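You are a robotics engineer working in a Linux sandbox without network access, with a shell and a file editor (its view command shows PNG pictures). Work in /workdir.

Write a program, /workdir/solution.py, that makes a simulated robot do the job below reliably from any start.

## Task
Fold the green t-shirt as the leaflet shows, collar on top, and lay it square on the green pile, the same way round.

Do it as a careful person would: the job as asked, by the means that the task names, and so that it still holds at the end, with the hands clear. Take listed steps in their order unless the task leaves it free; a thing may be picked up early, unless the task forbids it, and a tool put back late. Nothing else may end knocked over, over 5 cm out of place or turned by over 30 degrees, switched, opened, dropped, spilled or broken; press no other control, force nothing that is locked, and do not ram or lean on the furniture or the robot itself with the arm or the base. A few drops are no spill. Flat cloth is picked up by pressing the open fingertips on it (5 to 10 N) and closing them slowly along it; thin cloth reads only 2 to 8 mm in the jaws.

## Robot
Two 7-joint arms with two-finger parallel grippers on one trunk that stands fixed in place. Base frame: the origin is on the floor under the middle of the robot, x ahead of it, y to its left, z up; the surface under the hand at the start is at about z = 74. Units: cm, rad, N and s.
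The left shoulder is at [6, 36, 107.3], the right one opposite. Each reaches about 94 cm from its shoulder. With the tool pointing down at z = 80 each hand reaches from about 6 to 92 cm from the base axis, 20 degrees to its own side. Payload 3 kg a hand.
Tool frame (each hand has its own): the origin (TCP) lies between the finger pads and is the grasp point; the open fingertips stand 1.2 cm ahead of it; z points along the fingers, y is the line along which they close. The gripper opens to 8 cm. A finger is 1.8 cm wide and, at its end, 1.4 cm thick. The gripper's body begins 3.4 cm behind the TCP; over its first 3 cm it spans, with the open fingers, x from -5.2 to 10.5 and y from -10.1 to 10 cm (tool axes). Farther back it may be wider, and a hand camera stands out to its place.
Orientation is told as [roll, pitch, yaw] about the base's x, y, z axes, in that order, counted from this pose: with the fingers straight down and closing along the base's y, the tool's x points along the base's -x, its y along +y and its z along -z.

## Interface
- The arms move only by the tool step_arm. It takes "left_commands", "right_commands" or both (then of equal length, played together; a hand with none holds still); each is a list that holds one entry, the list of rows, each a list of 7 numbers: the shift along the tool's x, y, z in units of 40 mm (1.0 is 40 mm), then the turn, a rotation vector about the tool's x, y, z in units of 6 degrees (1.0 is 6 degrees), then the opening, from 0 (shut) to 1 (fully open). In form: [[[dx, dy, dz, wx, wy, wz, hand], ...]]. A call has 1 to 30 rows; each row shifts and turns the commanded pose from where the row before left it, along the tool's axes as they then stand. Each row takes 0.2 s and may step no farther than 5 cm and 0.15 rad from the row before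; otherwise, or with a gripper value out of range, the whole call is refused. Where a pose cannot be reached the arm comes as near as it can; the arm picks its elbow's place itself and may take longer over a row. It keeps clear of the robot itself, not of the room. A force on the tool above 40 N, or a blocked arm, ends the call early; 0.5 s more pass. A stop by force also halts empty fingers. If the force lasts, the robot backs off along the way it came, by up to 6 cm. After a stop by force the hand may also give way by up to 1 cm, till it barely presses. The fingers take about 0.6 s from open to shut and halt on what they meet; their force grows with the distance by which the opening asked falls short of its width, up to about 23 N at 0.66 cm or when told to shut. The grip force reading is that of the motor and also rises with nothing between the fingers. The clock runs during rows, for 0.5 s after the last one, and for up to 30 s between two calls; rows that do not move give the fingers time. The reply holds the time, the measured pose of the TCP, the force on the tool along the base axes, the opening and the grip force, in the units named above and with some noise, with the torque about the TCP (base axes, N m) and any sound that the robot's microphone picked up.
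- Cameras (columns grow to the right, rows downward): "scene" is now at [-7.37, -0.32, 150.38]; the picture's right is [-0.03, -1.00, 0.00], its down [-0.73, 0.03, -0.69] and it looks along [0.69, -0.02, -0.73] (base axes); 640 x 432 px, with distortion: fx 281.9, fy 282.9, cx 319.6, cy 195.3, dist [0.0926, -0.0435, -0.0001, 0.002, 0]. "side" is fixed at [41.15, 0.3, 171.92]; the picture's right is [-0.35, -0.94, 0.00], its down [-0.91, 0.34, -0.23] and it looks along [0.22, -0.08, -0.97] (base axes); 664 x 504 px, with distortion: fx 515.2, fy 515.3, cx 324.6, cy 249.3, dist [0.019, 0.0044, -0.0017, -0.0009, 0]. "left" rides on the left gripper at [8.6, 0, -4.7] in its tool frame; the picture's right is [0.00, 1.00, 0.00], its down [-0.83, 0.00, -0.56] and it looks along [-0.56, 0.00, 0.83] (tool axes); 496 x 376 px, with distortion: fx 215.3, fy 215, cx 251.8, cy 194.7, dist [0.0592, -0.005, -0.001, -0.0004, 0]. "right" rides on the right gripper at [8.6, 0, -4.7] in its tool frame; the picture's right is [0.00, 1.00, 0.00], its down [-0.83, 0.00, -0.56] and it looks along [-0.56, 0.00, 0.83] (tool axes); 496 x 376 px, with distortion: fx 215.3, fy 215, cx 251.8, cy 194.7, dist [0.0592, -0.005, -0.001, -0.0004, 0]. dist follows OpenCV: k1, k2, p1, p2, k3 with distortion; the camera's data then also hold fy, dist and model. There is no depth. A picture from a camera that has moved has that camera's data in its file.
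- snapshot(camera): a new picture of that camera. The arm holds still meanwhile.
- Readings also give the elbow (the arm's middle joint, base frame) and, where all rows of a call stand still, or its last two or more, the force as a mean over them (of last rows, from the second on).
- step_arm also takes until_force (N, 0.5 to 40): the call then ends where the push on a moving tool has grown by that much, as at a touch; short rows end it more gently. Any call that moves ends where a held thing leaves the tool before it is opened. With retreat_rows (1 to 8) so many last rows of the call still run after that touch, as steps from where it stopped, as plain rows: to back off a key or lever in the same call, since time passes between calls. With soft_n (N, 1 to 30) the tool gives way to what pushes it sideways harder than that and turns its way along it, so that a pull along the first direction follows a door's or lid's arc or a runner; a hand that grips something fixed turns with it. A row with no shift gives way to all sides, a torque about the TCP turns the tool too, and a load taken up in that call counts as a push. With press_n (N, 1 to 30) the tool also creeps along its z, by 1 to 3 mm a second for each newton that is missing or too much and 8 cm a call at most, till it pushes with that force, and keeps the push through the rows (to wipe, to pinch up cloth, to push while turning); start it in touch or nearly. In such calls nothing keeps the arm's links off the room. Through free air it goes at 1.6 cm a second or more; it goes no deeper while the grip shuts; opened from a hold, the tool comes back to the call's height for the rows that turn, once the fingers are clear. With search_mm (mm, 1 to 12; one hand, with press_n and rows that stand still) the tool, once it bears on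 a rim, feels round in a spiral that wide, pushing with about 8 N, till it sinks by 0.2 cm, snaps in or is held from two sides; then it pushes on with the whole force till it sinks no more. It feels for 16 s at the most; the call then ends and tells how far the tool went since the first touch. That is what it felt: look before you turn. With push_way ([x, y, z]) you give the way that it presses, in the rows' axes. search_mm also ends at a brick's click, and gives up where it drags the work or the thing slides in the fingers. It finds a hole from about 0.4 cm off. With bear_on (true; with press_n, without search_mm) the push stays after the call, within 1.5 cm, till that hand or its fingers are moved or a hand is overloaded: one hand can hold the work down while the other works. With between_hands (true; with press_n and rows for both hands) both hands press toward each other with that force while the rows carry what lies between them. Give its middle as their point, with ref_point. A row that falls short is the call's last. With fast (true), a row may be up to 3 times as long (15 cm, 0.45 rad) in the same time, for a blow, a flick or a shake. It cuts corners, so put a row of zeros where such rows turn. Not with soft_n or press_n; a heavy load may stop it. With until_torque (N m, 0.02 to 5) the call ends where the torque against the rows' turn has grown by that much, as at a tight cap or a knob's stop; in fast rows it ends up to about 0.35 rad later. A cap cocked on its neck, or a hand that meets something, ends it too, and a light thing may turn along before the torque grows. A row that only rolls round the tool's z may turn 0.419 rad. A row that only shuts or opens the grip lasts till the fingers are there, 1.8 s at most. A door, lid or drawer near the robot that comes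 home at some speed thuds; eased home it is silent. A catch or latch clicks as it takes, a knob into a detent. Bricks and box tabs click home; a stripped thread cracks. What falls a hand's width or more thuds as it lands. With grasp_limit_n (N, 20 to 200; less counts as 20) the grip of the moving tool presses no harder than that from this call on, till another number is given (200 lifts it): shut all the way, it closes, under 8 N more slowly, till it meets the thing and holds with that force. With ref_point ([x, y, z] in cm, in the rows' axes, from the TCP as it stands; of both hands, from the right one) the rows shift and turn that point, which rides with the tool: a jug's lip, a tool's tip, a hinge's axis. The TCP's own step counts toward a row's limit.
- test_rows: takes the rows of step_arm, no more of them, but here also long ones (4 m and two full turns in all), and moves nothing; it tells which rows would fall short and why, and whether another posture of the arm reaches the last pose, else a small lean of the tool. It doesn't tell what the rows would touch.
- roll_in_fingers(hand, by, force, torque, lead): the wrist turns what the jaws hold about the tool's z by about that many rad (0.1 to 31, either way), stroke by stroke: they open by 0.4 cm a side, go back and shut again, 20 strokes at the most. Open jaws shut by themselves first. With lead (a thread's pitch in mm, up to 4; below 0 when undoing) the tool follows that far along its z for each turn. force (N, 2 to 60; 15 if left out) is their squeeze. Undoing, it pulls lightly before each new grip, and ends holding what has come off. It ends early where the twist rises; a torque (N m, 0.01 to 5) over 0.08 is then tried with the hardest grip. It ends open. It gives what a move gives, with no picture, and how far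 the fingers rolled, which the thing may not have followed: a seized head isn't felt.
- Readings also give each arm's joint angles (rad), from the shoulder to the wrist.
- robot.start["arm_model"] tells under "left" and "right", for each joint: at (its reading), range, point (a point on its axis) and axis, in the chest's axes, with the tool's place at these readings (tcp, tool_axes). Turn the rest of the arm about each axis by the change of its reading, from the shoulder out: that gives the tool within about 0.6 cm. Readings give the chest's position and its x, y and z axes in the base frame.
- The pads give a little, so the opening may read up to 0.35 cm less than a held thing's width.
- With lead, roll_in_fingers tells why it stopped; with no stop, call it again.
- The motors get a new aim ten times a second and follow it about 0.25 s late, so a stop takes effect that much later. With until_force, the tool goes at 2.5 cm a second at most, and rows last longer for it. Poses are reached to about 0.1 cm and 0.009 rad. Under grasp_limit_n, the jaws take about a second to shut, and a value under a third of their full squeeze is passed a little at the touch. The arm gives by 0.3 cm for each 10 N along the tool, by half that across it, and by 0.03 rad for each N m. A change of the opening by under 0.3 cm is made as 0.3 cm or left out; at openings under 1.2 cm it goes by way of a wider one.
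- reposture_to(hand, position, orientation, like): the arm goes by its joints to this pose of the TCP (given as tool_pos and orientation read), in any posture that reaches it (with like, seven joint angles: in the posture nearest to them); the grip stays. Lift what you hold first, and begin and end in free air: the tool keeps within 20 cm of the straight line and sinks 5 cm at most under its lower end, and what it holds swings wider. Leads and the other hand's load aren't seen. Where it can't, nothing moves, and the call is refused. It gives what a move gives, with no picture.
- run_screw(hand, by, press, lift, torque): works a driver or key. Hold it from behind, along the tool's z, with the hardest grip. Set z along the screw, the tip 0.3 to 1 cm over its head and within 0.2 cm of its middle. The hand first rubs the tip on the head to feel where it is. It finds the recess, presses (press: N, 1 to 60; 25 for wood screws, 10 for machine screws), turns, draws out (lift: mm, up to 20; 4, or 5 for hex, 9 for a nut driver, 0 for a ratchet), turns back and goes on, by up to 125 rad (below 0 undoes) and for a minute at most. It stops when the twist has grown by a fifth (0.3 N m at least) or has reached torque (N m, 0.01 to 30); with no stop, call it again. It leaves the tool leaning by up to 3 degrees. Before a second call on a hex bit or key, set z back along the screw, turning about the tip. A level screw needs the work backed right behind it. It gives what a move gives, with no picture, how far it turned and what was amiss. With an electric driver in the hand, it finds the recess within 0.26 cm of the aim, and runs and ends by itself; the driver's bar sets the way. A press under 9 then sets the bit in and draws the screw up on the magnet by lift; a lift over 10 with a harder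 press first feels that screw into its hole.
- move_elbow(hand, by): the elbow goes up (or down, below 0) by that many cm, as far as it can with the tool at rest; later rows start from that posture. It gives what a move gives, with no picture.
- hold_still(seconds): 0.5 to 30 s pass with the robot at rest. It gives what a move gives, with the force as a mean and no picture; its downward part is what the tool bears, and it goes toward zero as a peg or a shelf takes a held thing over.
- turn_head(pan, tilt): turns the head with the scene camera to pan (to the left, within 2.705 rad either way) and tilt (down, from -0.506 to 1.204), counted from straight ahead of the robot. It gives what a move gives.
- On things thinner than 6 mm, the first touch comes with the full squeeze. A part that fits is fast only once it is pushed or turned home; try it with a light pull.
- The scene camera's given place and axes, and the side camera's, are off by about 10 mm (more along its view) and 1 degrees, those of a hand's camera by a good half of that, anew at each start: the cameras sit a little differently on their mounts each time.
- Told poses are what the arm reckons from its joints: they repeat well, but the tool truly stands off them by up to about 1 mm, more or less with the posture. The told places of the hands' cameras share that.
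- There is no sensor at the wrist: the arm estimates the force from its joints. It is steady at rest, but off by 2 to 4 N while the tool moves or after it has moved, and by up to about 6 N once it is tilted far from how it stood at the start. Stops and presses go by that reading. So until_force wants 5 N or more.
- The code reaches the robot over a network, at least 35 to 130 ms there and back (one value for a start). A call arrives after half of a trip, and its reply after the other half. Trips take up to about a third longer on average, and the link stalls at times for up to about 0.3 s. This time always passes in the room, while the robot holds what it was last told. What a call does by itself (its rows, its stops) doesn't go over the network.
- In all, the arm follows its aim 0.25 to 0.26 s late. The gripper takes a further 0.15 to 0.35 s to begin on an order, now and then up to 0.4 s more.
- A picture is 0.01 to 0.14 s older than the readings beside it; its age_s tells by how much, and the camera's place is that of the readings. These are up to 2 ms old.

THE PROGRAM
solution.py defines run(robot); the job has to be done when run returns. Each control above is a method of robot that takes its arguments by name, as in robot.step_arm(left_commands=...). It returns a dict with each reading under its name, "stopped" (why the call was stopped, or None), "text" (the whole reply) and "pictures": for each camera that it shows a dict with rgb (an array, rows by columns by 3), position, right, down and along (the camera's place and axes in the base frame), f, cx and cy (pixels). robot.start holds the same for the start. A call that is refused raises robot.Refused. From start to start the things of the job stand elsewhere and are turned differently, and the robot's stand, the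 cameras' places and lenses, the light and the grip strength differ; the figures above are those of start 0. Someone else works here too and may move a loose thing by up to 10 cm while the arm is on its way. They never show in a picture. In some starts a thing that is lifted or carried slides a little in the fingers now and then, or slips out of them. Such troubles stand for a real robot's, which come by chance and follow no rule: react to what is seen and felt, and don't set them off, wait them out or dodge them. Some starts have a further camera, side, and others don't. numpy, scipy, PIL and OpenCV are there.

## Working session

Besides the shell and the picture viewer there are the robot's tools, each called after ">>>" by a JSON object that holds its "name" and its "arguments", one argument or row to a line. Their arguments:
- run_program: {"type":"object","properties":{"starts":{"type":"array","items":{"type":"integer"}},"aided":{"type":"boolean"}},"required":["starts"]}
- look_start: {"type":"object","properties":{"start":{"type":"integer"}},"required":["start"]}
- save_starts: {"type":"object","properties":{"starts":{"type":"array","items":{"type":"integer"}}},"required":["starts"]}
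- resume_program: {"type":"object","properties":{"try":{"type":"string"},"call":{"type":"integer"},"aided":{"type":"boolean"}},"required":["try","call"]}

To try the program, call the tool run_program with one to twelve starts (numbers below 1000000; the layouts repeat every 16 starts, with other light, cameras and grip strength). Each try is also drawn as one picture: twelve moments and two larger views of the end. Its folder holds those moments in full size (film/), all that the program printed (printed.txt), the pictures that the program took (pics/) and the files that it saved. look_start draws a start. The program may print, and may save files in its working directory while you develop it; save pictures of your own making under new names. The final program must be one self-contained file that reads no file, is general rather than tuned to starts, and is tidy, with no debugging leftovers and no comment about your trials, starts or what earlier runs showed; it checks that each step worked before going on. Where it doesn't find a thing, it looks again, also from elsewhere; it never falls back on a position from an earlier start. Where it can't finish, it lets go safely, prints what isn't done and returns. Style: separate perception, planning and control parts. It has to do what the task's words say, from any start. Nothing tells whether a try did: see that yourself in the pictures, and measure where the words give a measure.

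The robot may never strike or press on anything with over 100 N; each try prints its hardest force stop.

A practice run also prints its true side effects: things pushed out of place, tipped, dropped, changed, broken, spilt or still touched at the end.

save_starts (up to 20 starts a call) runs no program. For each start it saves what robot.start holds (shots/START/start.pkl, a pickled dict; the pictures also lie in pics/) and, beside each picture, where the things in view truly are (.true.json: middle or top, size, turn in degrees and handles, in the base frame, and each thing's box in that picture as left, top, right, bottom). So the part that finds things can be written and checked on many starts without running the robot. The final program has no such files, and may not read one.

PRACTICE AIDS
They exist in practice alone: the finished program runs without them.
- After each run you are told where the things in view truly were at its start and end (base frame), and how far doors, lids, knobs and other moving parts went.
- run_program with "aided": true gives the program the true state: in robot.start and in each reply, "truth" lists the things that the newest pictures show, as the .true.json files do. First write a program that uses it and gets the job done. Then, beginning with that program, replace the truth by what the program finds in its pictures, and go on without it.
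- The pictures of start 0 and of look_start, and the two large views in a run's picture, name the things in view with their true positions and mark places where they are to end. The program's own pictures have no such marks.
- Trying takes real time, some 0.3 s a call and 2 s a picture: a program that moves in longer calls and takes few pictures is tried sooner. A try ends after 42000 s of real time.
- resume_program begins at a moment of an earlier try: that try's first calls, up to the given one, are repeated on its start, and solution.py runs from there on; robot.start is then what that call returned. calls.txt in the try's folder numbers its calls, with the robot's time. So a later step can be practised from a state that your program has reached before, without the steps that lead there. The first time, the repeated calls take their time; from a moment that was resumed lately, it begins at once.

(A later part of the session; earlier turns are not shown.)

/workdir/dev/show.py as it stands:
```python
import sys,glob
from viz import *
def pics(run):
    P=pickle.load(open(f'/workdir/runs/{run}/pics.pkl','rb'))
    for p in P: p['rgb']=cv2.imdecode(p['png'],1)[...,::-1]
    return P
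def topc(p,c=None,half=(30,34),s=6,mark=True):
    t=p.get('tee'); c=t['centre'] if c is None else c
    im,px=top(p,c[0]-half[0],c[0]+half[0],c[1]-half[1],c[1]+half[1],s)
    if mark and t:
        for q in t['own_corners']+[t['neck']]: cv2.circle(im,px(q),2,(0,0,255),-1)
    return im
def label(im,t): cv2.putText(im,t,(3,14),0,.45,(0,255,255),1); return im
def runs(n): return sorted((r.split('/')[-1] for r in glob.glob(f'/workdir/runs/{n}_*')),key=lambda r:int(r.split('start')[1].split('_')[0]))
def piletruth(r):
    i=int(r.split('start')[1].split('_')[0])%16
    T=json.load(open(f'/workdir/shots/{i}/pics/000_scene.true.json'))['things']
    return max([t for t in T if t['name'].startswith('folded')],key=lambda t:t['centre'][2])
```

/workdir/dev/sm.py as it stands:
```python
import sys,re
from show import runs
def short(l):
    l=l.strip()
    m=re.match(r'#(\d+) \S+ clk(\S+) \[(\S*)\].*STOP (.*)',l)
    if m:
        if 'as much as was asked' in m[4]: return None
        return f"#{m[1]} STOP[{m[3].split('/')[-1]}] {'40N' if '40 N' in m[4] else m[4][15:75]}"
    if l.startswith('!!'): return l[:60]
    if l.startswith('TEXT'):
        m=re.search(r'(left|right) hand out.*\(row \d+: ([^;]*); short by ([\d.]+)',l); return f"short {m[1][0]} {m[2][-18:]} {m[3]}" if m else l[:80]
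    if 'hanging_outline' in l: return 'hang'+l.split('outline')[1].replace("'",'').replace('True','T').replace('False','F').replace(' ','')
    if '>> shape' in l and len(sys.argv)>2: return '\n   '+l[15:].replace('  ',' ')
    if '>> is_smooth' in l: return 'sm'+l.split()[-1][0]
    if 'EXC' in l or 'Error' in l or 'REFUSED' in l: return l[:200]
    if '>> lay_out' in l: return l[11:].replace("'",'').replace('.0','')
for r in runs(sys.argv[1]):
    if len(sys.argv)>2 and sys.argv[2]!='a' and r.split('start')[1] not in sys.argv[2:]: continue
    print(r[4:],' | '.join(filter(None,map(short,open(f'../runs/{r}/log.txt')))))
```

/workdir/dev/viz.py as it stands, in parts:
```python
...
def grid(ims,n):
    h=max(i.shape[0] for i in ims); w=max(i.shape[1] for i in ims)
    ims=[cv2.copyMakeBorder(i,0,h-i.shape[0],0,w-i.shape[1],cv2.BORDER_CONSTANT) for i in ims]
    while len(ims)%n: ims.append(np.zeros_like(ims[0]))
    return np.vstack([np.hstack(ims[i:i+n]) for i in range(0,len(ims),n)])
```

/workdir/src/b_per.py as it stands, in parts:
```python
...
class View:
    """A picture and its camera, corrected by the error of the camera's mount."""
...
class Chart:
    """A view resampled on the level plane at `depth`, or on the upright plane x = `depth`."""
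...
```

>>> {"name": "run_program", "arguments": {
  "starts": [20,35,28,45,31,32,37,24,18,23,41,22],
  "aided": true
}}

```text
start 20: the program ran to its end; ended at 221 s after 128 calls; force stops 0; side effects: none; picture: runs/022_start20/film.png
truly, at the start (base frame, cm): green t-shirt middle [59.9, 23.0, 76.8], its own corners (two of the hem, then the upper outer ends) [[59.0, 16.5, 74.2], [67.3, 20.5, 74.2], [69.5, 23.9, 74.1], [52.4, 17.5, 74.1]], the middle of its top edge [60.6, 33.1, 74.2], 20% lying open; folded green t-shirt middle [47.4, -2.2, 77.1], turned -108.0 degrees; folded green t-shirt middle [48.0, -3.2, 75.0], turned -110.0 degrees
truly, at the end (base frame, cm): green t-shirt middle [44.5, -2.1, 79.6], its own corners (two of the hem, then the upper outer ends) [[52.8, -1.6, 79.2], [44.8, -10.3, 78.8], [49.4, -6.6, 78.3], [48.9, -5.8, 78.2]], the middle of its top edge [55.7, -8.0, 78.3], 31% lying open; folded green t-shirt middle [46.4, -2.4, 77.1], turned -114.0 degrees; folded green t-shirt middle [47.4, -2.7, 75.0], turned -113.0 degrees

start 35: the program ran to its end; ended at 227 s after 121 calls; force stops 0; side effects: none; picture: runs/022_start35/film.png
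truly, at the start (base frame, cm): green t-shirt middle [68.4, 25.9, 76.8], its own corners (two of the hem, then the upper outer ends) [[64.9, 20.3, 74.2], [74.1, 20.6, 74.2], [77.6, 22.7, 74.1], [59.3, 24.0, 74.1]], the middle of its top edge [73.2, 34.8, 74.2], 21% lying open; folded green t-shirt middle [59.6, -4.9, 77.1], turned -107.0 degrees; folded green t-shirt middle [60.2, -5.9, 75.0], turned -110.0 degrees
truly, at the end (base frame, cm): green t-shirt middle [59.6, -5.1, 79.7], its own corners (two of the hem, then the upper outer ends) [[68.4, -4.0, 79.0], [61.3, -10.1, 79.5], [65.8, -7.7, 78.9], [65.0, -8.6, 78.3]], the middle of its top edge [71.4, -10.7, 78.3], 30% lying open; folded green t-shirt middle [61.0, -5.8, 77.1], turned -110.0 degrees; folded green t-shirt middle [62.2, -6.2, 75.0], turned -110.0 degrees

start 28: the program ran to its end; ended at 200 s after 107 calls; force stops 0; side effects: none; picture: runs/022_start28/film.png
truly, at the start (base frame, cm): green t-shirt middle [59.8, -1.0, 76.8], its own corners (two of the hem, then the upper outer ends) [[58.3, -7.4, 74.2], [66.9, -4.2, 74.2], [69.5, -1.0, 74.1], [51.8, -5.8, 74.1]], the middle of its top edge [61.4, 9.0, 74.2], 21% lying open; folded green t-shirt middle [52.3, -27.9, 77.1], turned -73.0 degrees; folded green t-shirt middle [53.7, -27.8, 75.0], turned -76.0 degrees; t-shirt leaflet middle [86.7, 3.7, 87.3], turned -79.0 degrees
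truly, at the end (base frame, cm): green t-shirt middle [51.1, -28.3, 79.6], its own corners (two of the hem, then the upper outer ends) [[56.8, -21.5, 79.0], [58.8, -31.8, 79.0], [55.8, -23.9, 79.9], [58.2, -29.2, 78.8]], the middle of its top edge [63.3, -26.3, 78.3], 28% lying open; folded green t-shirt middle [52.3, -27.9, 77.1], turned -73.0 degrees; folded green t-shirt middle [53.7, -27.8, 75.0], turned -76.0 degrees

start 45: the program ran to its end; ended at 229 s after 131 calls; force stops 0; side effects: none; picture: runs/022_start45/film.png
truly, at the start (base frame, cm): green t-shirt middle [46.5, -10.2, 76.8], its own corners (two of the hem, then the upper outer ends) [[46.8, -16.7, 74.2], [54.2, -11.2, 74.2], [55.8, -7.5, 74.1], [40.1, -17.0, 74.1]], the middle of its top edge [45.3, -0.1, 74.2], 20% lying open; t-shirt leaflet middle [71.8, -23.1, 87.3], turned -92.0 degrees; folded green t-shirt middle [42.4, -44.5, 77.1], turned -89.0 degrees; folded green t-shirt middle [43.5, -45.3, 75.0], turned -92.0 degrees
truly, at the end (base frame, cm): green t-shirt middle [40.7, -44.2, 79.7], its own corners (two of the hem, then the upper outer ends) [[45.8, -39.4, 78.6], [44.2, -46.4, 79.1], [46.8, -48.5, 78.3], [45.8, -41.0, 78.7]], the middle of its top edge [54.1, -42.0, 77.8], 29% lying open; folded green t-shirt middle [42.1, -44.2, 77.1], turned -86.0 degrees; folded green t-shirt middle [43.4, -44.1, 75.0], turned -87.0 degrees

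start 31: the program ran to its end; ended at 224 s after 129 calls; force stops 0; side effects: none; picture: runs/022_start31/film.png
truly, at the start (base frame, cm): green t-shirt middle [59.3, -17.2, 76.8], its own corners (two of the hem, then the upper outer ends) [[56.7, -23.2, 74.2], [65.7, -21.6, 74.2], [68.8, -19.0, 74.1], [50.6, -20.4, 74.1]], the middle of its top edge [62.8, -7.6, 74.2], 20% lying open; folded green t-shirt middle [53.7, -43.9, 77.1], turned -108.0 degrees; folded green t-shirt middle [54.3, -44.9, 75.0], turned -110.0 degrees
truly, at the end (base frame, cm): green t-shirt middle [51.4, -42.2, 79.5], its own corners (two of the hem, then the upper outer ends) [[57.4, -38.0, 78.6], [54.7, -47.4, 79.1], [57.6, -41.6, 79.7], [57.3, -37.4, 78.9]], the middle of its top edge [63.0, -47.6, 76.8], 32% lying open; folded green t-shirt middle [51.7, -42.6, 77.1], turned -106.0 degrees; folded green t-shirt middle [52.4, -43.6, 75.0], turned -107.0 degrees

start 32: the program ran to its end; ended at 217 s after 119 calls; force stops 0; side effects: none; picture: runs/022_start32/film.png
truly, at the start (base frame, cm): green t-shirt middle [60.9, -0.6, 76.8], its own corners (two of the hem, then the upper outer ends) [[58.2, -6.6, 74.2], [67.3, -5.0, 74.2], [70.4, -2.3, 74.1], [52.1, -3.9, 74.1]], the middle of its top edge [64.2, 9.0, 74.2], 20% lying open; folded green t-shirt middle [48.6, -24.8, 77.1], turned -64.0 degrees; folded green t-shirt middle [49.8, -25.3, 75.0], turned -67.0 degrees; t-shirt leaflet middle [92.0, -3.5, 87.3], turned -91.0 degrees
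truly, at the end (base frame, cm): green t-shirt middle [48.0, -25.7, 79.5], its own corners (two of the hem, then the upper outer ends) [[53.0, -19.0, 79.1], [54.4, -26.7, 78.7], [51.6, -19.9, 79.4], [52.6, -26.2, 79.9]], the middle of its top edge [59.8, -20.9, 78.1], 29% lying open; folded green t-shirt middle [48.6, -24.8, 77.1], turned -64.0 degrees; folded green t-shirt middle [49.8, -25.3, 75.0], turned -67.0 degrees

start 37: the program ran to its end; ended at 252 s after 134 calls; force stops 0; side effects: none; picture: runs/022_start37/film.png
truly, at the start (base frame, cm): green t-shirt middle [44.9, 14.8, 76.8], its own corners (two of the hem, then the upper outer ends) [[44.8, 8.3, 74.2], [52.5, 13.2, 74.2], [54.4, 16.8, 74.1], [38.1, 8.5, 74.1]], the middle of its top edge [44.5, 25.0, 74.2], 21% lying open; t-shirt leaflet middle [78.8, 16.6, 87.3], turned -82.0 degrees; folded green t-shirt middle [35.5, -25.5, 77.1], turned -83.0 degrees; folded green t-shirt middle [36.9, -25.8, 75.0], turned -86.0 degrees
truly, at the end (base frame, cm): green t-shirt middle [35.0, -26.8, 79.6], its own corners (two of the hem, then the upper outer ends) [[41.5, -22.7, 78.9], [42.0, -30.7, 78.6], [38.1, -32.2, 79.9], [37.7, -23.5, 79.8]], the middle of its top edge [47.8, -28.1, 78.3], 30% lying open; folded green t-shirt middle [36.4, -25.7, 77.1], turned -87.0 degrees; folded green t-shirt middle [38.1, -25.4, 75.0], turned -86.0 degrees

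start 24: the program ran to its end; ended at 241 s after 129 calls; force stops 0; side effects: none; picture: runs/022_start24/film.png
truly, at the start (base frame, cm): green t-shirt middle [46.2, 5.5, 76.8], its own corners (two of the hem, then the upper outer ends) [[45.8, -1.0, 74.2], [53.7, 3.7, 74.2], [55.7, 7.3, 74.1], [39.1, -0.6, 74.1]], the middle of its top edge [46.0, 15.7, 74.2], 20% lying open; folded green t-shirt middle [43.1, -35.2, 77.1], turned -106.0 degrees; folded green t-shirt middle [43.7, -36.3, 75.0], turned -109.0 degrees; t-shirt leaflet middle [73.3, 6.6, 87.3], turned -84.0 degrees
truly, at the end (base frame, cm): green t-shirt middle [43.0, -35.8, 79.6], its own corners (two of the hem, then the upper outer ends) [[51.3, -34.4, 78.8], [48.0, -41.3, 78.7], [43.4, -40.9, 80.0], [49.8, -34.8, 78.9]], the middle of its top edge [54.2, -41.3, 78.3], 28% lying open; folded green t-shirt middle [44.7, -35.9, 77.1], turned -106.0 degrees; folded green t-shirt middle [44.9, -36.7, 75.0], turned -107.0 degrees

start 18: the program ran to its end; ended at 217 s after 121 calls; force stops 0; side effects: none; picture: runs/022_start18/film.png
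truly, at the start (base frame, cm): green t-shirt middle [52.1, 21.4, 76.8], its own corners (two of the hem, then the upper outer ends) [[49.1, 15.6, 74.2], [58.3, 16.7, 74.2], [61.5, 19.2, 74.1], [43.2, 18.7, 74.1]], the middle of its top edge [56.0, 30.8, 74.2], 20% lying open; folded green t-shirt middle [42.7, -4.1, 77.1], turned -84.0 degrees; folded green t-shirt middle [44.1, -4.4, 75.0], turned -87.0 degrees; t-shirt leaflet middle [84.3, 21.6, 87.3], turned -82.0 degrees
truly, at the end (base frame, cm): green t-shirt middle [41.9, -4.8, 79.6], its own corners (two of the hem, then the upper outer ends) [[50.6, 1.2, 78.7], [48.2, -10.2, 79.0], [46.8, -1.7, 80.1], [44.7, -1.1, 79.3]], the middle of its top edge [53.8, -5.9, 78.3], 29% lying open; folded green t-shirt middle [42.6, -4.3, 77.1], turned -86.0 degrees; folded green t-shirt middle [44.4, -4.1, 75.0], turned -87.0 degrees

start 23: the program ran to its end; ended at 237 s after 121 calls; force stops 0; side effects: none; picture: runs/022_start23/film.png
truly, at the start (base frame, cm): green t-shirt middle [58.2, 27.1, 76.8], its own corners (two of the hem, then the upper outer ends) [[54.3, 21.8, 74.2], [63.5, 21.5, 74.2], [67.1, 23.4, 74.1], [48.9, 25.8, 74.1]], the middle of its top edge [63.5, 35.8, 74.2], 20% lying open; folded green t-shirt middle [50.5, -7.4, 77.1], turned -76.0 degrees; folded green t-shirt middle [51.9, -7.3, 75.0], turned -79.0 degrees; t-shirt leaflet middle [83.8, 14.3, 87.3], turned -77.0 degrees
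truly, at the end (base frame, cm): green t-shirt middle [49.1, -8.2, 79.6], its own corners (two of the hem, then the upper outer ends) [[57.3, -1.4, 78.7], [57.1, -12.4, 78.9], [53.0, -4.5, 80.1], [52.8, -9.8, 79.4]], the middle of its top edge [60.4, -6.9, 78.3], 27% lying open; folded green t-shirt middle [50.7, -7.5, 77.1], turned -78.0 degrees; folded green t-shirt middle [52.4, -6.6, 75.0], turned -78.0 degrees

start 41: the program ran to its end; ended at 223 s after 121 calls; force stops 0; side effects: none; picture: runs/022_start41/film.png
truly, at the start (base frame, cm): green t-shirt middle [53.7, 4.2, 76.8], its own corners (two of the hem, then the upper outer ends) [[52.0, -2.1, 74.2], [60.7, 0.9, 74.2], [63.4, 3.9, 74.1], [45.5, -0.3, 74.1]], the middle of its top edge [55.6, 14.2, 74.2], 20% lying open; folded green t-shirt middle [48.3, -39.0, 77.1], turned -108.0 degrees; t-shirt leaflet middle [86.3, -2.8, 87.3], turned -108.0 degrees; folded green t-shirt middle [48.9, -39.9, 75.0], turned -111.0 degrees
truly, at the end (base frame, cm): green t-shirt middle [47.0, -38.3, 79.6], its own corners (two of the hem, then the upper outer ends) [[56.4, -36.0, 79.5], [51.2, -45.0, 78.9], [53.0, -41.3, 78.9], [51.8, -41.6, 79.2]], the middle of its top edge [58.8, -41.6, 78.3], 29% lying open; folded green t-shirt middle [48.5, -38.3, 77.1], turned -105.0 degrees; folded green t-shirt middle [49.2, -39.4, 75.0], turned -107.0 degrees

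start 22: the program ran to its end; ended at 205 s after 107 calls; force stops 0; side effects: none; picture: runs/022_start22/film.png
truly, at the start (base frame, cm): green t-shirt middle [49.8, 7.7, 76.8], its own corners (two of the hem, then the upper outer ends) [[48.2, 1.3, 74.2], [56.9, 4.5, 74.2], [59.5, 7.6, 74.1], [41.7, 3.0, 74.1]], the middle of its top edge [51.5, 17.7, 74.2], 20% lying open; folded green t-shirt middle [51.1, -32.0, 77.1], turned -91.0 degrees; folded green t-shirt middle [52.1, -33.0, 75.0], turned -94.0 degrees; t-shirt leaflet middle [81.3, 3.4, 87.3], turned -88.0 degrees
truly, at the end (base frame, cm): green t-shirt middle [50.1, -32.0, 79.5], its own corners (two of the hem, then the upper outer ends) [[58.0, -27.9, 78.6], [55.7, -35.3, 78.7], [56.4, -27.9, 80.3], [56.6, -36.4, 78.3]], the middle of its top edge [62.9, -33.1, 78.2], 30% lying open; folded green t-shirt middle [51.1, -32.0, 77.1], turned -91.0 degrees; folded green t-shirt middle [52.1, -33.0, 75.0], turned -94.0 degrees
```

```bash
cd /workdir/dev; python3 sm.py 022 | cut -c1-260; python3 ev.py 022 | cut -c1-200; python3 fs.py 022 6 >/dev/null
```

```text
start18 [[67, 2], [43.5, -34.1]] | hang(T,34,l) | smT
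start20 [[62, 4], [45.6, -33.1]] | hang(T,34,r) | smT | short r s at the shoulder) 3.3 | short r s at the shoulder) 2.6
start22 [[63, 0], [51.1, -32.1]] | hang(T,35,l) | smT
start23 [[65, 0], [56.6, -32.7]] | hang(T,34,r) | smT
start24 [[55, -2], [44.9, -35.9]] | hang(F,23,r) | hang(T,36,r) | smT
start28 [[66, 6], [52.2, -27.9]] | hang(T,33,r) | smT
start31 [[70, 6], [54.9, -27.4]] | hang(T,35,l) | smT
start32 [[69, 10], [48.6, -24.8]] | hang(F,30,r) | hang(T,33,l) | smT
start35 [[74, 8], [50.9, -31.4]] | hang(T,35,r) | smT
start37 [[61, 0], [39.2, -41.3]] | hang(F,33,r) | hang(T,37,l) | smT
start41 [[65, 4], [50.7, -31.5]] | hang(T,35,r) | smT
start45 [[55, 0], [42.3, -40.6]] | hang(F,32,r) | hang(T,35,l) | smT
start18   packet [18.9, 20.4, 18.2, 19.2] top 3.9
start18 check_stack corners [[-10.9, -8.7], [9.4, -11.0], [10.8, 8.4], [-9.0, 9.0]] top 4.0 neck [10.8 -2.4] hem [[8.3, 5.0], [5.2, -6.4]] pile moved [  0.9 -29.7] -3.0
start18  corners [[-10.9, -8.9], [9.3, -11.1], [10.8, 8.5], [-9.0, 9.0]] top 3.9 neck [11.1 -2.4] hem [[8.4, 4.9], [5.2, -6.3]] pile moved [-0.1 -0.2] -2.0
start20   packet [19.1, 20.6, 20.4, 18.6] top 4.2
start20 check_stack corners [[-11.5, -8.7], [9.2, -10.7], [9.1, 10.4], [-11.1, 9.0]] top 3.7 neck [10.7 -1.4] hem [[5.5, 3.4], [1.7, -7.9]] pile moved [ -3.  -30.3] -3.0
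start20  corners [[-11.6, -8.9], [9.1, -10.7], [9.1, 10.4], [-11.2, 8.8]] top 3.7 neck [10.8 -1.3] hem [[5.5, 3.3], [1.8, -7.9]] pile moved [-1.  -0.2] -6.0
start22   packet [17.7, 21.6, 16.5, 21.2] top 3.8
start22 check_stack corners [[-11.1, -7.7], [10.6, -9.8], [11.2, 9.1], [-10.8, 8.4]] top 3.5 neck [11.8 -0.9] hem [[6.8, 4.2], [4.7, -3.2]] pile moved [0. 0.] 0.0
start22  corners [[-11.1, -7.7], [10.6, -9.8], [11.2, 9.1], [-10.8, 8.4]] top 3.5 neck [11.8 -0.9] hem [[6.8, 4.2], [4.7, -3.2]] pile moved [0. 0.] 0.0
start23   packet [19.0, 16.5, 21.8, 17.7] top 4.7
start23 check_stack corners [[-10.4, -9.0], [8.7, -9.3], [8.8, 8.6], [-11.2, 7.4]] top 3.5 neck [ 9.5 -1.4] hem [[7.6, 4.6], [5.2, -6.1]] pile moved [  5.8 -25.4] -3.0
start23  corners [[-10.4, -8.8], [8.7, -9.3], [9.0, 8.5], [-11.4, 7.5]] top 3.5 neck [ 9.6 -1.4] hem [[7.7, 4.6], [5.2, -6.1]] pile moved [ 0.2 -0.1] -2.0
start24   packet [19.0, 15.5, 22.4, 16.7] top 4.1
start24 check_stack corners [[-11.8, -8.4], [10.7, -7.9], [10.8, 8.3], [-10.2, 8.5]] top 3.7 neck [10.6 -2.6] hem [[5.9, 3.3], [4.7, -4.3]] pile moved [ 1.6 -0.7] 0.0
start24  corners [[-11.8, -8.4], [10.7, -7.9], [10.8, 8.3], [-10.2, 8.5]] top 3.7 neck [10.6 -2.6] hem [[5.9, 3.3], [4.7, -4.3]] pile moved [ 1.6 -0.7] 0.0
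start28   packet [19.5, 15.2, 22.2, 17.3] top 4.6
start28 check_stack corners [[-10.6, -8.4], [10.3, -8.6], [10.0, 8.3], [-11.0, 8.3]] top 3.5 neck [11.  -1.7] hem [[6.2, 4.8], [5.1, -5.6]] pile moved [0. 0.] 0.0
start28  corners [[-10.6, -8.4], [10.3, -8.6], [10.0, 8.3], [-11.0, 8.3]] top 3.5 neck [11.  -1.7] hem [[6.2, 4.8], [5.1, -5.6]] pile moved [0. 0.] 0.0
start31   packet [17.4, 22.6, 16.6, 21.4] top 3.7
start31 check_stack corners [[-10.6, -8.4], [10.9, -11.1], [11.5, 10.1], [-10.2, 8.1]] top 3.6 neck [12.1 -1.8] hem [[4.2, 5.9], [4.1, -3.8]] pile moved [ 1.4 16.7] 4.0
start31  corners [[-10.5, -8.4], [11.1, -11.1], [11.7, 10.1], [-10.2, 8.1]] top 3.6 neck [12.2 -1.7] hem [[4.2, 6.0], [4.2, -3.8]] pile moved [-2.   1.3] 2.0
start32   packet [20.0, 17.4, 21.3, 16.8] top 4.3
start32 check_stack corners [[-11.2, -8.3], [10.4, -10.3], [11.4, 8.3], [-10.5, 8.0]] top 3.3 neck [11.8 -1.4] hem [[6.5, 3.3], [4.4, -4.3]] pile moved [0. 0.] 0.0
start32  corners [[-11.2, -8.3], [10.4, -10.3], [11.4, 8.3], [-10.5, 8.0]] top 3.3 neck [11.8 -1.4] hem [[6.5, 3.3], [4.4, -4.3]] pile moved [0. 0.] 0.0
start35   packet [13.5, 23.0, 17.7, 20.2] top 4.5
start35 check_stack corners [[-10.7, -8.8], [10.0, -8.8], [11.1, 7.8], [-10.0, 9.4]] top 3.8 neck [11.4 -0.9] hem [[6.3, 4.2], [1.8, -3.9]] pile moved [ -8.9 -26.1] -4.0
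start35  corners [[-11.0, -8.7], [9.8, -8.9], [11.2, 7.7], [-10.0, 9.6]] top 3.8 neck [11.4 -1. ] hem [[6.3, 4.2], [1.8, -3.9]] pile moved [ 1.4 -0.9] -3.0
start37   packet [19.5, 18.8, 21.2, 18.4] top 4.0
start37 check_stack corners [[-10.7, -9.1], [10.0, -10.7], [11.2, 7.3], [-10.3, 8.3]] top 3.5 neck [11.3 -3.1] hem [[5.2, 2.6], [5.3, -5.4]] pile moved [  3.  -15.6] -4.0
start37  corners [[-10.8, -8.9], [9.9, -10.6], [11.2, 7.4], [-10.3, 8.4]] top 3.6 neck [11.3 -3. ] hem [[5.3, 2.7], [5.3, -5.3]] pile moved [ 0.9 -0.2] -4.0
start41   packet [19.1, 14.5, 22.9, 17.6] top 4.5
start41 check_stack corners [[-10.7, -8.5], [12.0, -6.0], [10.0, 8.4], [-10.3, 8.2]] top 3.5 neck [10.6 -0.5] hem [[7.1, 4.3], [4.3, -5.8]] pile moved [2.  8.1] 4.0
start41  corners [[-10.7, -8.5], [9.1, -8.9], [9.9, 8.5], [-10.4, 8.2]] top 3.5 neck [10.8 -0.5] hem [[7.0, 4.3], [4.3, -5.8]] pile moved [0.2 0.7] 3.0
start45   packet [20.5, 17.2, 20.4, 16.7] top 3.9
start45 check_stack corners [[-10.9, -8.1], [11.3, -7.7], [10.0, 9.7], [-10.8, 7.4]] top 3.9 neck [12.1  1.3] hem [[4.1, 4.6], [2.0, -2.3]] pile moved [-0.8  4.3] 5.0
start45  corners [[-10.9, -8.3], [11.3, -7.6], [9.9, 9.6], [-10.8, 7.3]] top 3.8 neck [12.1  1.4] hem [[4.0, 4.5], [1.9, -2.3]] pile moved [-0.3  0.3] 3.0
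```

View /tmp/a.png

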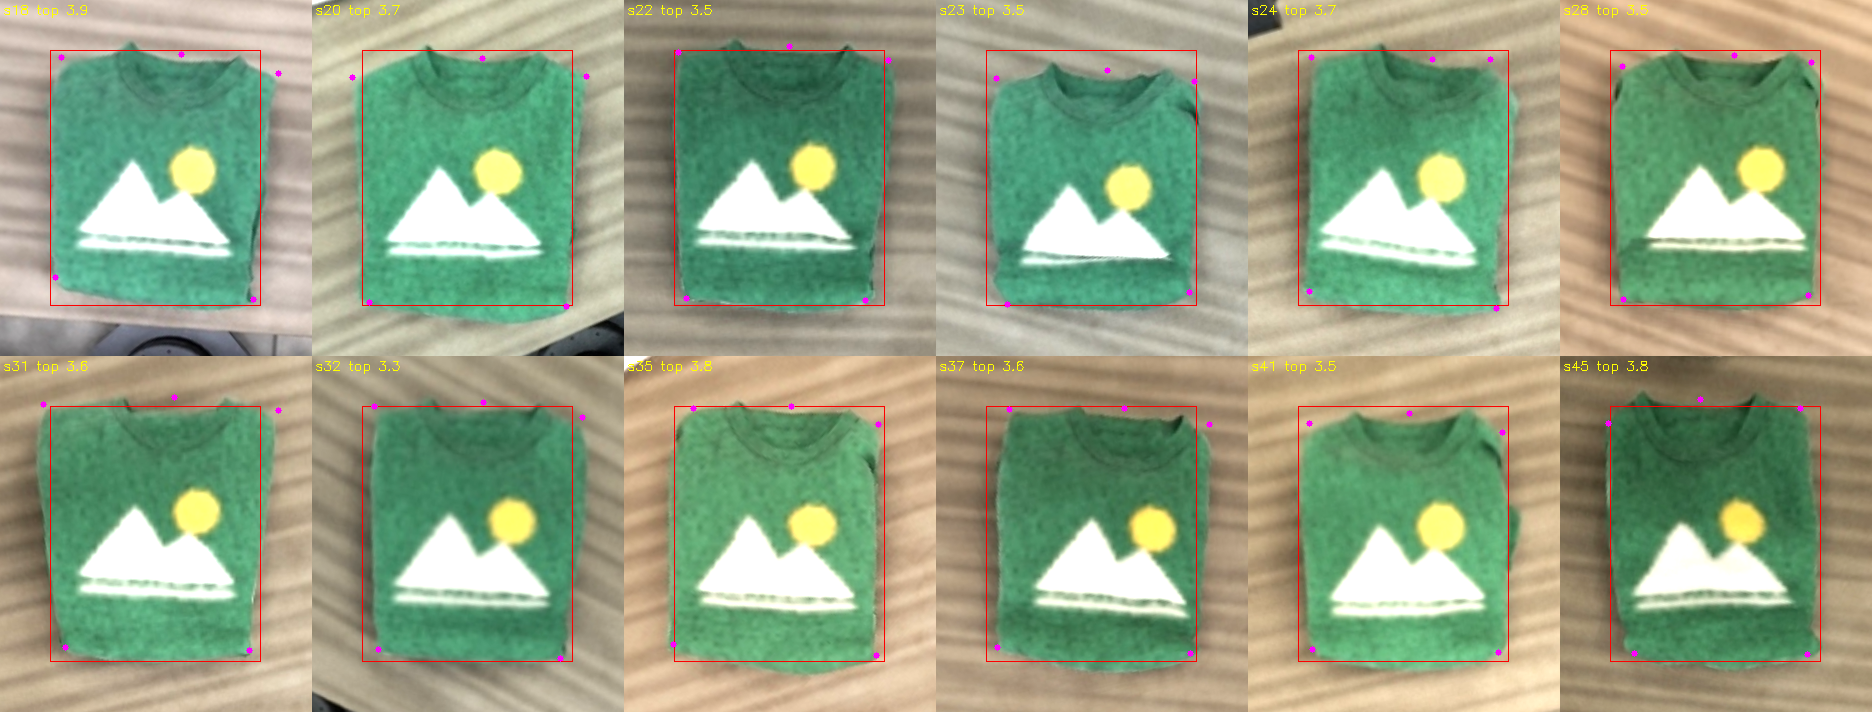

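```bash
cd /workdir/dev; cat > pk2.py <<'EOF'
"""spread, half, strip, packet"""
import sys
from show import *
exec(''.join(open(f'../src/{f}.py').read() for f in('a_head','b_per','c_plan')))
ims=[]
for r in runs(sys.argv[1]):
    if len(sys.argv)>2 and r.split('start')[1] not in sys.argv[2].split(','): continue
    A=pics(r); fs=[p for p in A if p['tag'].endswith('fold_side/see_spread')][-1:]+[p for p in A if p['tag'].endswith('see_packet')][-1:]
    if len(fs)<2: continue
    C=np.array(fs[0]['tee']['own_corners']); c=C[:2,:2].mean(0)-[22,0]; row=[]
    for p,(a,b) in zip(fs,((-25,25),(-15,17))):
        t=p['tee']; cell=.16; H=12.5
        ch=Chart(View(p,p['cam'],p['mount']),c+(a,-H),c+(b,H),75.3,cell); im=ch.rgb[::-1,::-1,::-1]; im=np.ascontiguousarray(np.clip(im*150/np.median(ch.rgb[ch.green][:,1] if ch.green.any() else 150),0,255).astype(np.uint8))
        for j,q in enumerate(t['own_corners']+[t['neck']]): cv2.circle(im,(int((c[1]+H-q[1])/cell),int((c[0]+b-q[0])/cell)),3,(255,0,255) if j>1 else (0,0,255),-1)
        row.append(label(im[:,:156],f"s{r.split('start')[1]} top {t['top_z']-74:.1f}"))
    ims.append(np.vstack(row)[:510])
    print(r[4:],'drag',(np.array(fs[1]['tee']['neck'])-fs[0]['tee']['neck']).round(1),'neck z',fs[0]['tee']['neck'][2])
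cv2.imwrite('/tmp/a.png',grid(ims,12))
EOF
python3 pk2.py 022; python3 sm.py 022 a | grep -o 'start[0-9]*\|o\[.* out' | awk '/start/{printf "\n%s ",$0; next}{printf "%s %s %s %s| ",$(NF-5),$(NF-4),$(NF-3),$(NF-1)}'
```

```text
start18 drag [8.3 0.9 2.5] neck z 71.7
start20 drag [ 2.6 -0.6  8.7] neck z 65.5
start22 drag [8.4 0.9 2.4] neck z 71.8
start23 drag [7.6 0.1 3.9] neck z 70.3
start24 drag [ 6.  -0.2  5.3] neck z 68.9
start28 drag [7.3 0.  3.8] neck z 70.4
start31 drag [10.5 -0.5  0.5] neck z 73.7
start32 drag [9.8 0.4 0.8] neck z 73.4
start35 drag [5.8 0.7 5.2] neck z 69.0
start37 drag [ 9.7 -0.4  0. ] neck z 74.2
start41 drag [7.  0.9 3.9] neck z 70.3
start45 drag [5.1 1.1 2.7] neck z 71.5

start18 a2.8 w30.8 l31.6 sk-0.04| a-0.9 w31.4 l41.7 sk-0.01| a-2.4 w23.4 l41.3 sk-0.01| a-1.2 w17.1 l42.0 sk-0.00| a-5.5 w17.8 l22.2 sk-0.05| 
start20 a-2.3 w31.5 l32.0 sk-0.02| a-2.3 w31.7 l34.1 sk-0.01| a-1.7 w24.1 l37.4 sk-0.00| a-0.4 w17.8 l37.2 sk0.02| a-2.7 w18.2 l23.2 sk-0.08| 
start22 a2.3 w31.6 l31.7 sk-0.00| a-1.0 w32.0 l42.6 sk-0.00| a-1.2 w24.5 l42.9 sk0.02| a-1.3 w16.6 l43.0 sk0.01| a-6.6 w17.3 l23.3 sk-0.07| 
start23 a-0.7 w30.7 l31.4 sk-0.01| a-2.2 w30.9 l39.4 sk-0.01| a-1.3 w23.2 l38.5 sk0.00| a0.9 w17.3 l39.9 sk0.02| a-1.7 w17.4 l21.0 sk-0.04| 
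start24 a-4.9 w31.2 l30.6 sk-0.03| a-0.6 w31.3 l37.8 sk-0.04| a-1.3 w24.2 l38.1 sk-0.03| a-2.0 w16.6 l38.8 sk-0.13| a-2.6 w17.5 l22.7 sk-0.08| 
start28 a2.8 w31.3 l31.2 sk-0.02| a-0.4 w31.5 l40.7 sk-0.02| a0.7 w23.3 l40.0 sk-0.00| a1.2 w17.1 l41.2 sk-0.00| a-1.2 w17.3 l22.8 sk-0.04| 
start31 a2.0 w31.9 l32.4 sk-0.02| a-0.6 w32.3 l44.4 sk-0.01| a-1.2 w24.4 l43.7 sk0.01| a-1.0 w16.8 l44.0 sk0.00| a-0.4 w16.9 l43.8 sk-0.01| a-3.2 w17.4 l23.7 sk-0.05| 
start32 a-1.6 w31.3 l30.5 sk-0.01| a-0.9 w31.1 l43.5 sk-0.03| a0.1 w24.0 l43.8 sk-0.00| a2.3 w17.2 l43.6 sk0.01| a-1.1 w17.3 l23.0 sk-0.06| 
start35 a-1.9 w31.4 l31.8 sk-0.01| a-1.3 w31.6 l37.6 sk-0.03| a-1.6 w23.8 l38.3 sk-0.01| a-0.8 w17.3 l39.0 sk-0.01| a-4.7 w17.5 l22.7 sk-0.06| 
start37 a-3.2 w31.3 l31.3 sk-0.03| a-0.1 w31.7 l43.7 sk-0.01| a-0.5 w23.6 l43.9 sk-0.01| a1.0 w17.8 l44.3 sk0.01| a-0.6 w18.0 l22.8 sk-0.05| 
start41 a-2.3 w31.0 l31.7 sk-0.03| a-1.2 w31.2 l39.6 sk-0.02| a-1.4 w23.6 l39.2 sk-0.01| a0.1 w17.2 l40.4 sk-0.01| a0.6 w17.2 l22.1 sk-0.07| 
start45 a-5.8 w31.3 l30.7 sk-0.01| a1.0 w31.4 l38.8 sk0.02| a1.1 w24.1 l39.2 sk0.05| a1.2 w17.0 l39.5 sk0.05| a-0.9 w17.6 l22.6 sk-0.06| 
```

View /tmp/a.png

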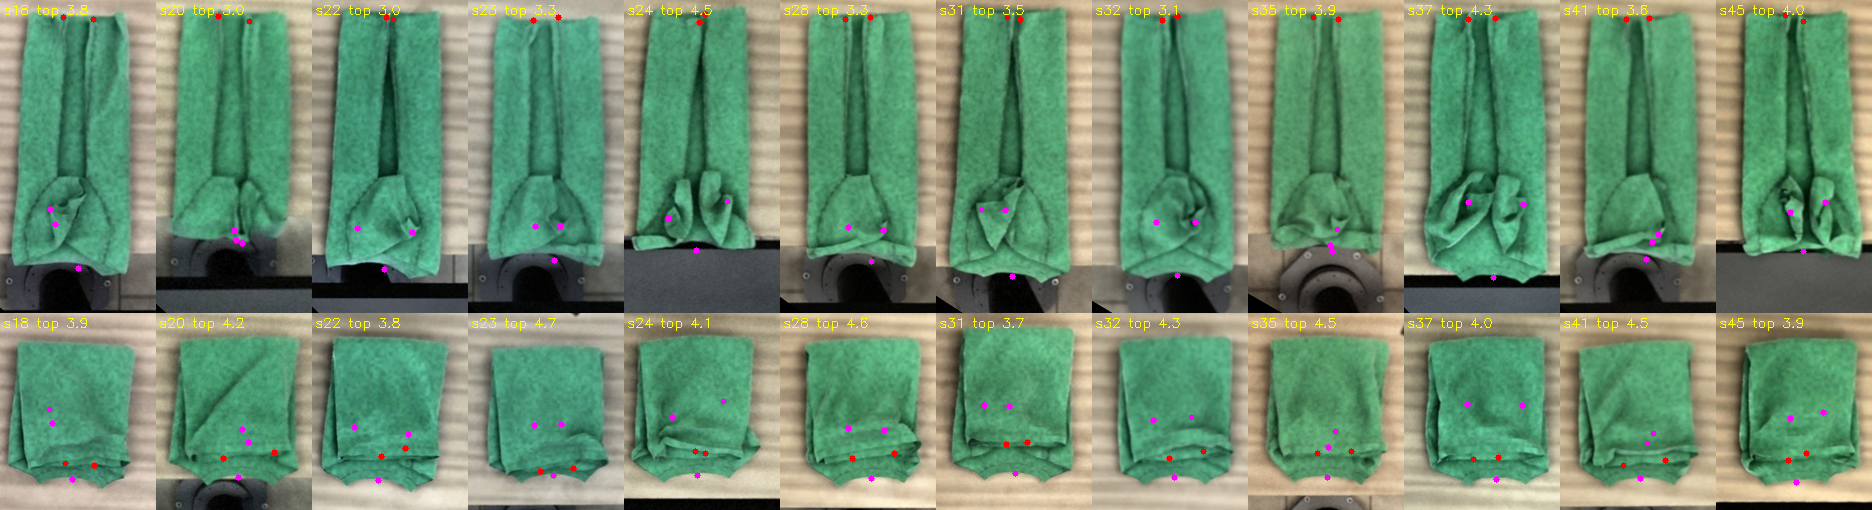

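```bash
cd /workdir/dev; grep -B1 'TEXT' ../runs/022_start20/log.txt | cut -c1-330; python3 - <<'EOF'
from show import *
for run in('020','021','022'):
  out=[]
  for r in runs(run):
    P=pics(r); a=[p for p in P if p['tee']][0]['tee']; b=[p for p in P if 'find_heap' in p['tag']]
    if not b: continue
    d=np.linalg.norm(np.array(a['neck'])-b[1]['tee']['neck'])
    out.append(f"{r.split('start')[1]}:{d:.1f}")
  print(run,' '.join(out))
EOF
cat ../runs/022_start31/printed.txt | head; grep -h -i 'sound\|left the tool\|slid\|slip' ../runs/02[0-2]*/log.txt | cut -c1-40,150-330 | head -20
```

```text
#110 4479s clk190.5 [turn_over]  L[38.2,-21.1,85.7] F[0.1,-2.7,0.8] w3.05 q[1.0,0.6,0.1,1.9,0.3,0.5,-1.2] R[32.2,-35.9,82.6] F[-0.3,0.2,-0.6] w3.0 q[-1.1,-0.6,1.4,3.0,1.6,0.8,-2.4]
      TEXT ['right hand out of reach, approached as far as the arm can: row 2 (row 2: joint 4 at its end (1 is at the shoulder); short by 3.3 cm and 0.0 rad)']
#111 4531s clk192.2 [check_stack/fly]  L[38.3,-21.0,87.8] F[-0.4,0.4,1.9] w3.05 q[0.4,0.6,0.6,1.9,-0.3,0.6,-0.8] R[32.2,-35.9,82.9] F[-0.8,-0.4,-0.6] w3.0 q[-1.1,-0.7,1.4,3.0,1.6,0.9,-2.3]
      TEXT ['right hand out of reach, approached as far as the arm can: row 1 (row 1: joint 4 at its end (1 is at the shoulder); short by 2.6 cm and 0.0 rad)']
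020 1:0.0 2:0.0 3:0.0 5:0.0 6:0.0 7:0.0 8:0.0 9:0.0 11:0.0 13:0.0 15:0.0
021 0:0.0 1:0.0 3:0.0 4:0.0 10:0.0 11:0.0 12:0.0 13:0.0 14:0.0 15:0.0 17:0.0 19:0.0
022 18:0.0 20:0.0 22:0.0 23:0.0 24:0.0 28:0.0 31:0.0 32:0.0 35:0.0 37:0.0 41:0.0 45:0.0
#27 test [make_room/slide_pile/push_pile
#28 149s clk40.4 [make_room/slide_pile/p
#29 166s clk43.6 [make_room/slide_pile/p
#30 174s clk45.2 [make_room/slide_pile/p
#31 183s clk47.7 [make_room/slide_pile/s
#32 snap right [make_room/slide_pile/see
#33 test [make_room/slide_pile/push_pile
#34 191s clk49.8 [make_room/slide_pile/p
#35 212s clk53.2 [make_room/slide_pile/p
#36 217s clk54.8 [make_room/slide_pile/p
#37 224s clk56.5 [make_room/slide_pile/s
#38 snap right [make_room/slide_pile/see
#187 test [put_pile_back/slide_pile/push
#188 5763s clk328.2 [put_pile_back/slide
#189 5818s clk332.0 [put_pile_back/slide
#190 5848s clk333.6 [put_pile_back/slide
#191 5884s clk335.3 [put_pile_back/slide
#192 snap right [put_pile_back/slide_pil
#193 test [put_pile_back/slide_pile/push
#194 5922s clk337.3 [put_pile_back/slide
```

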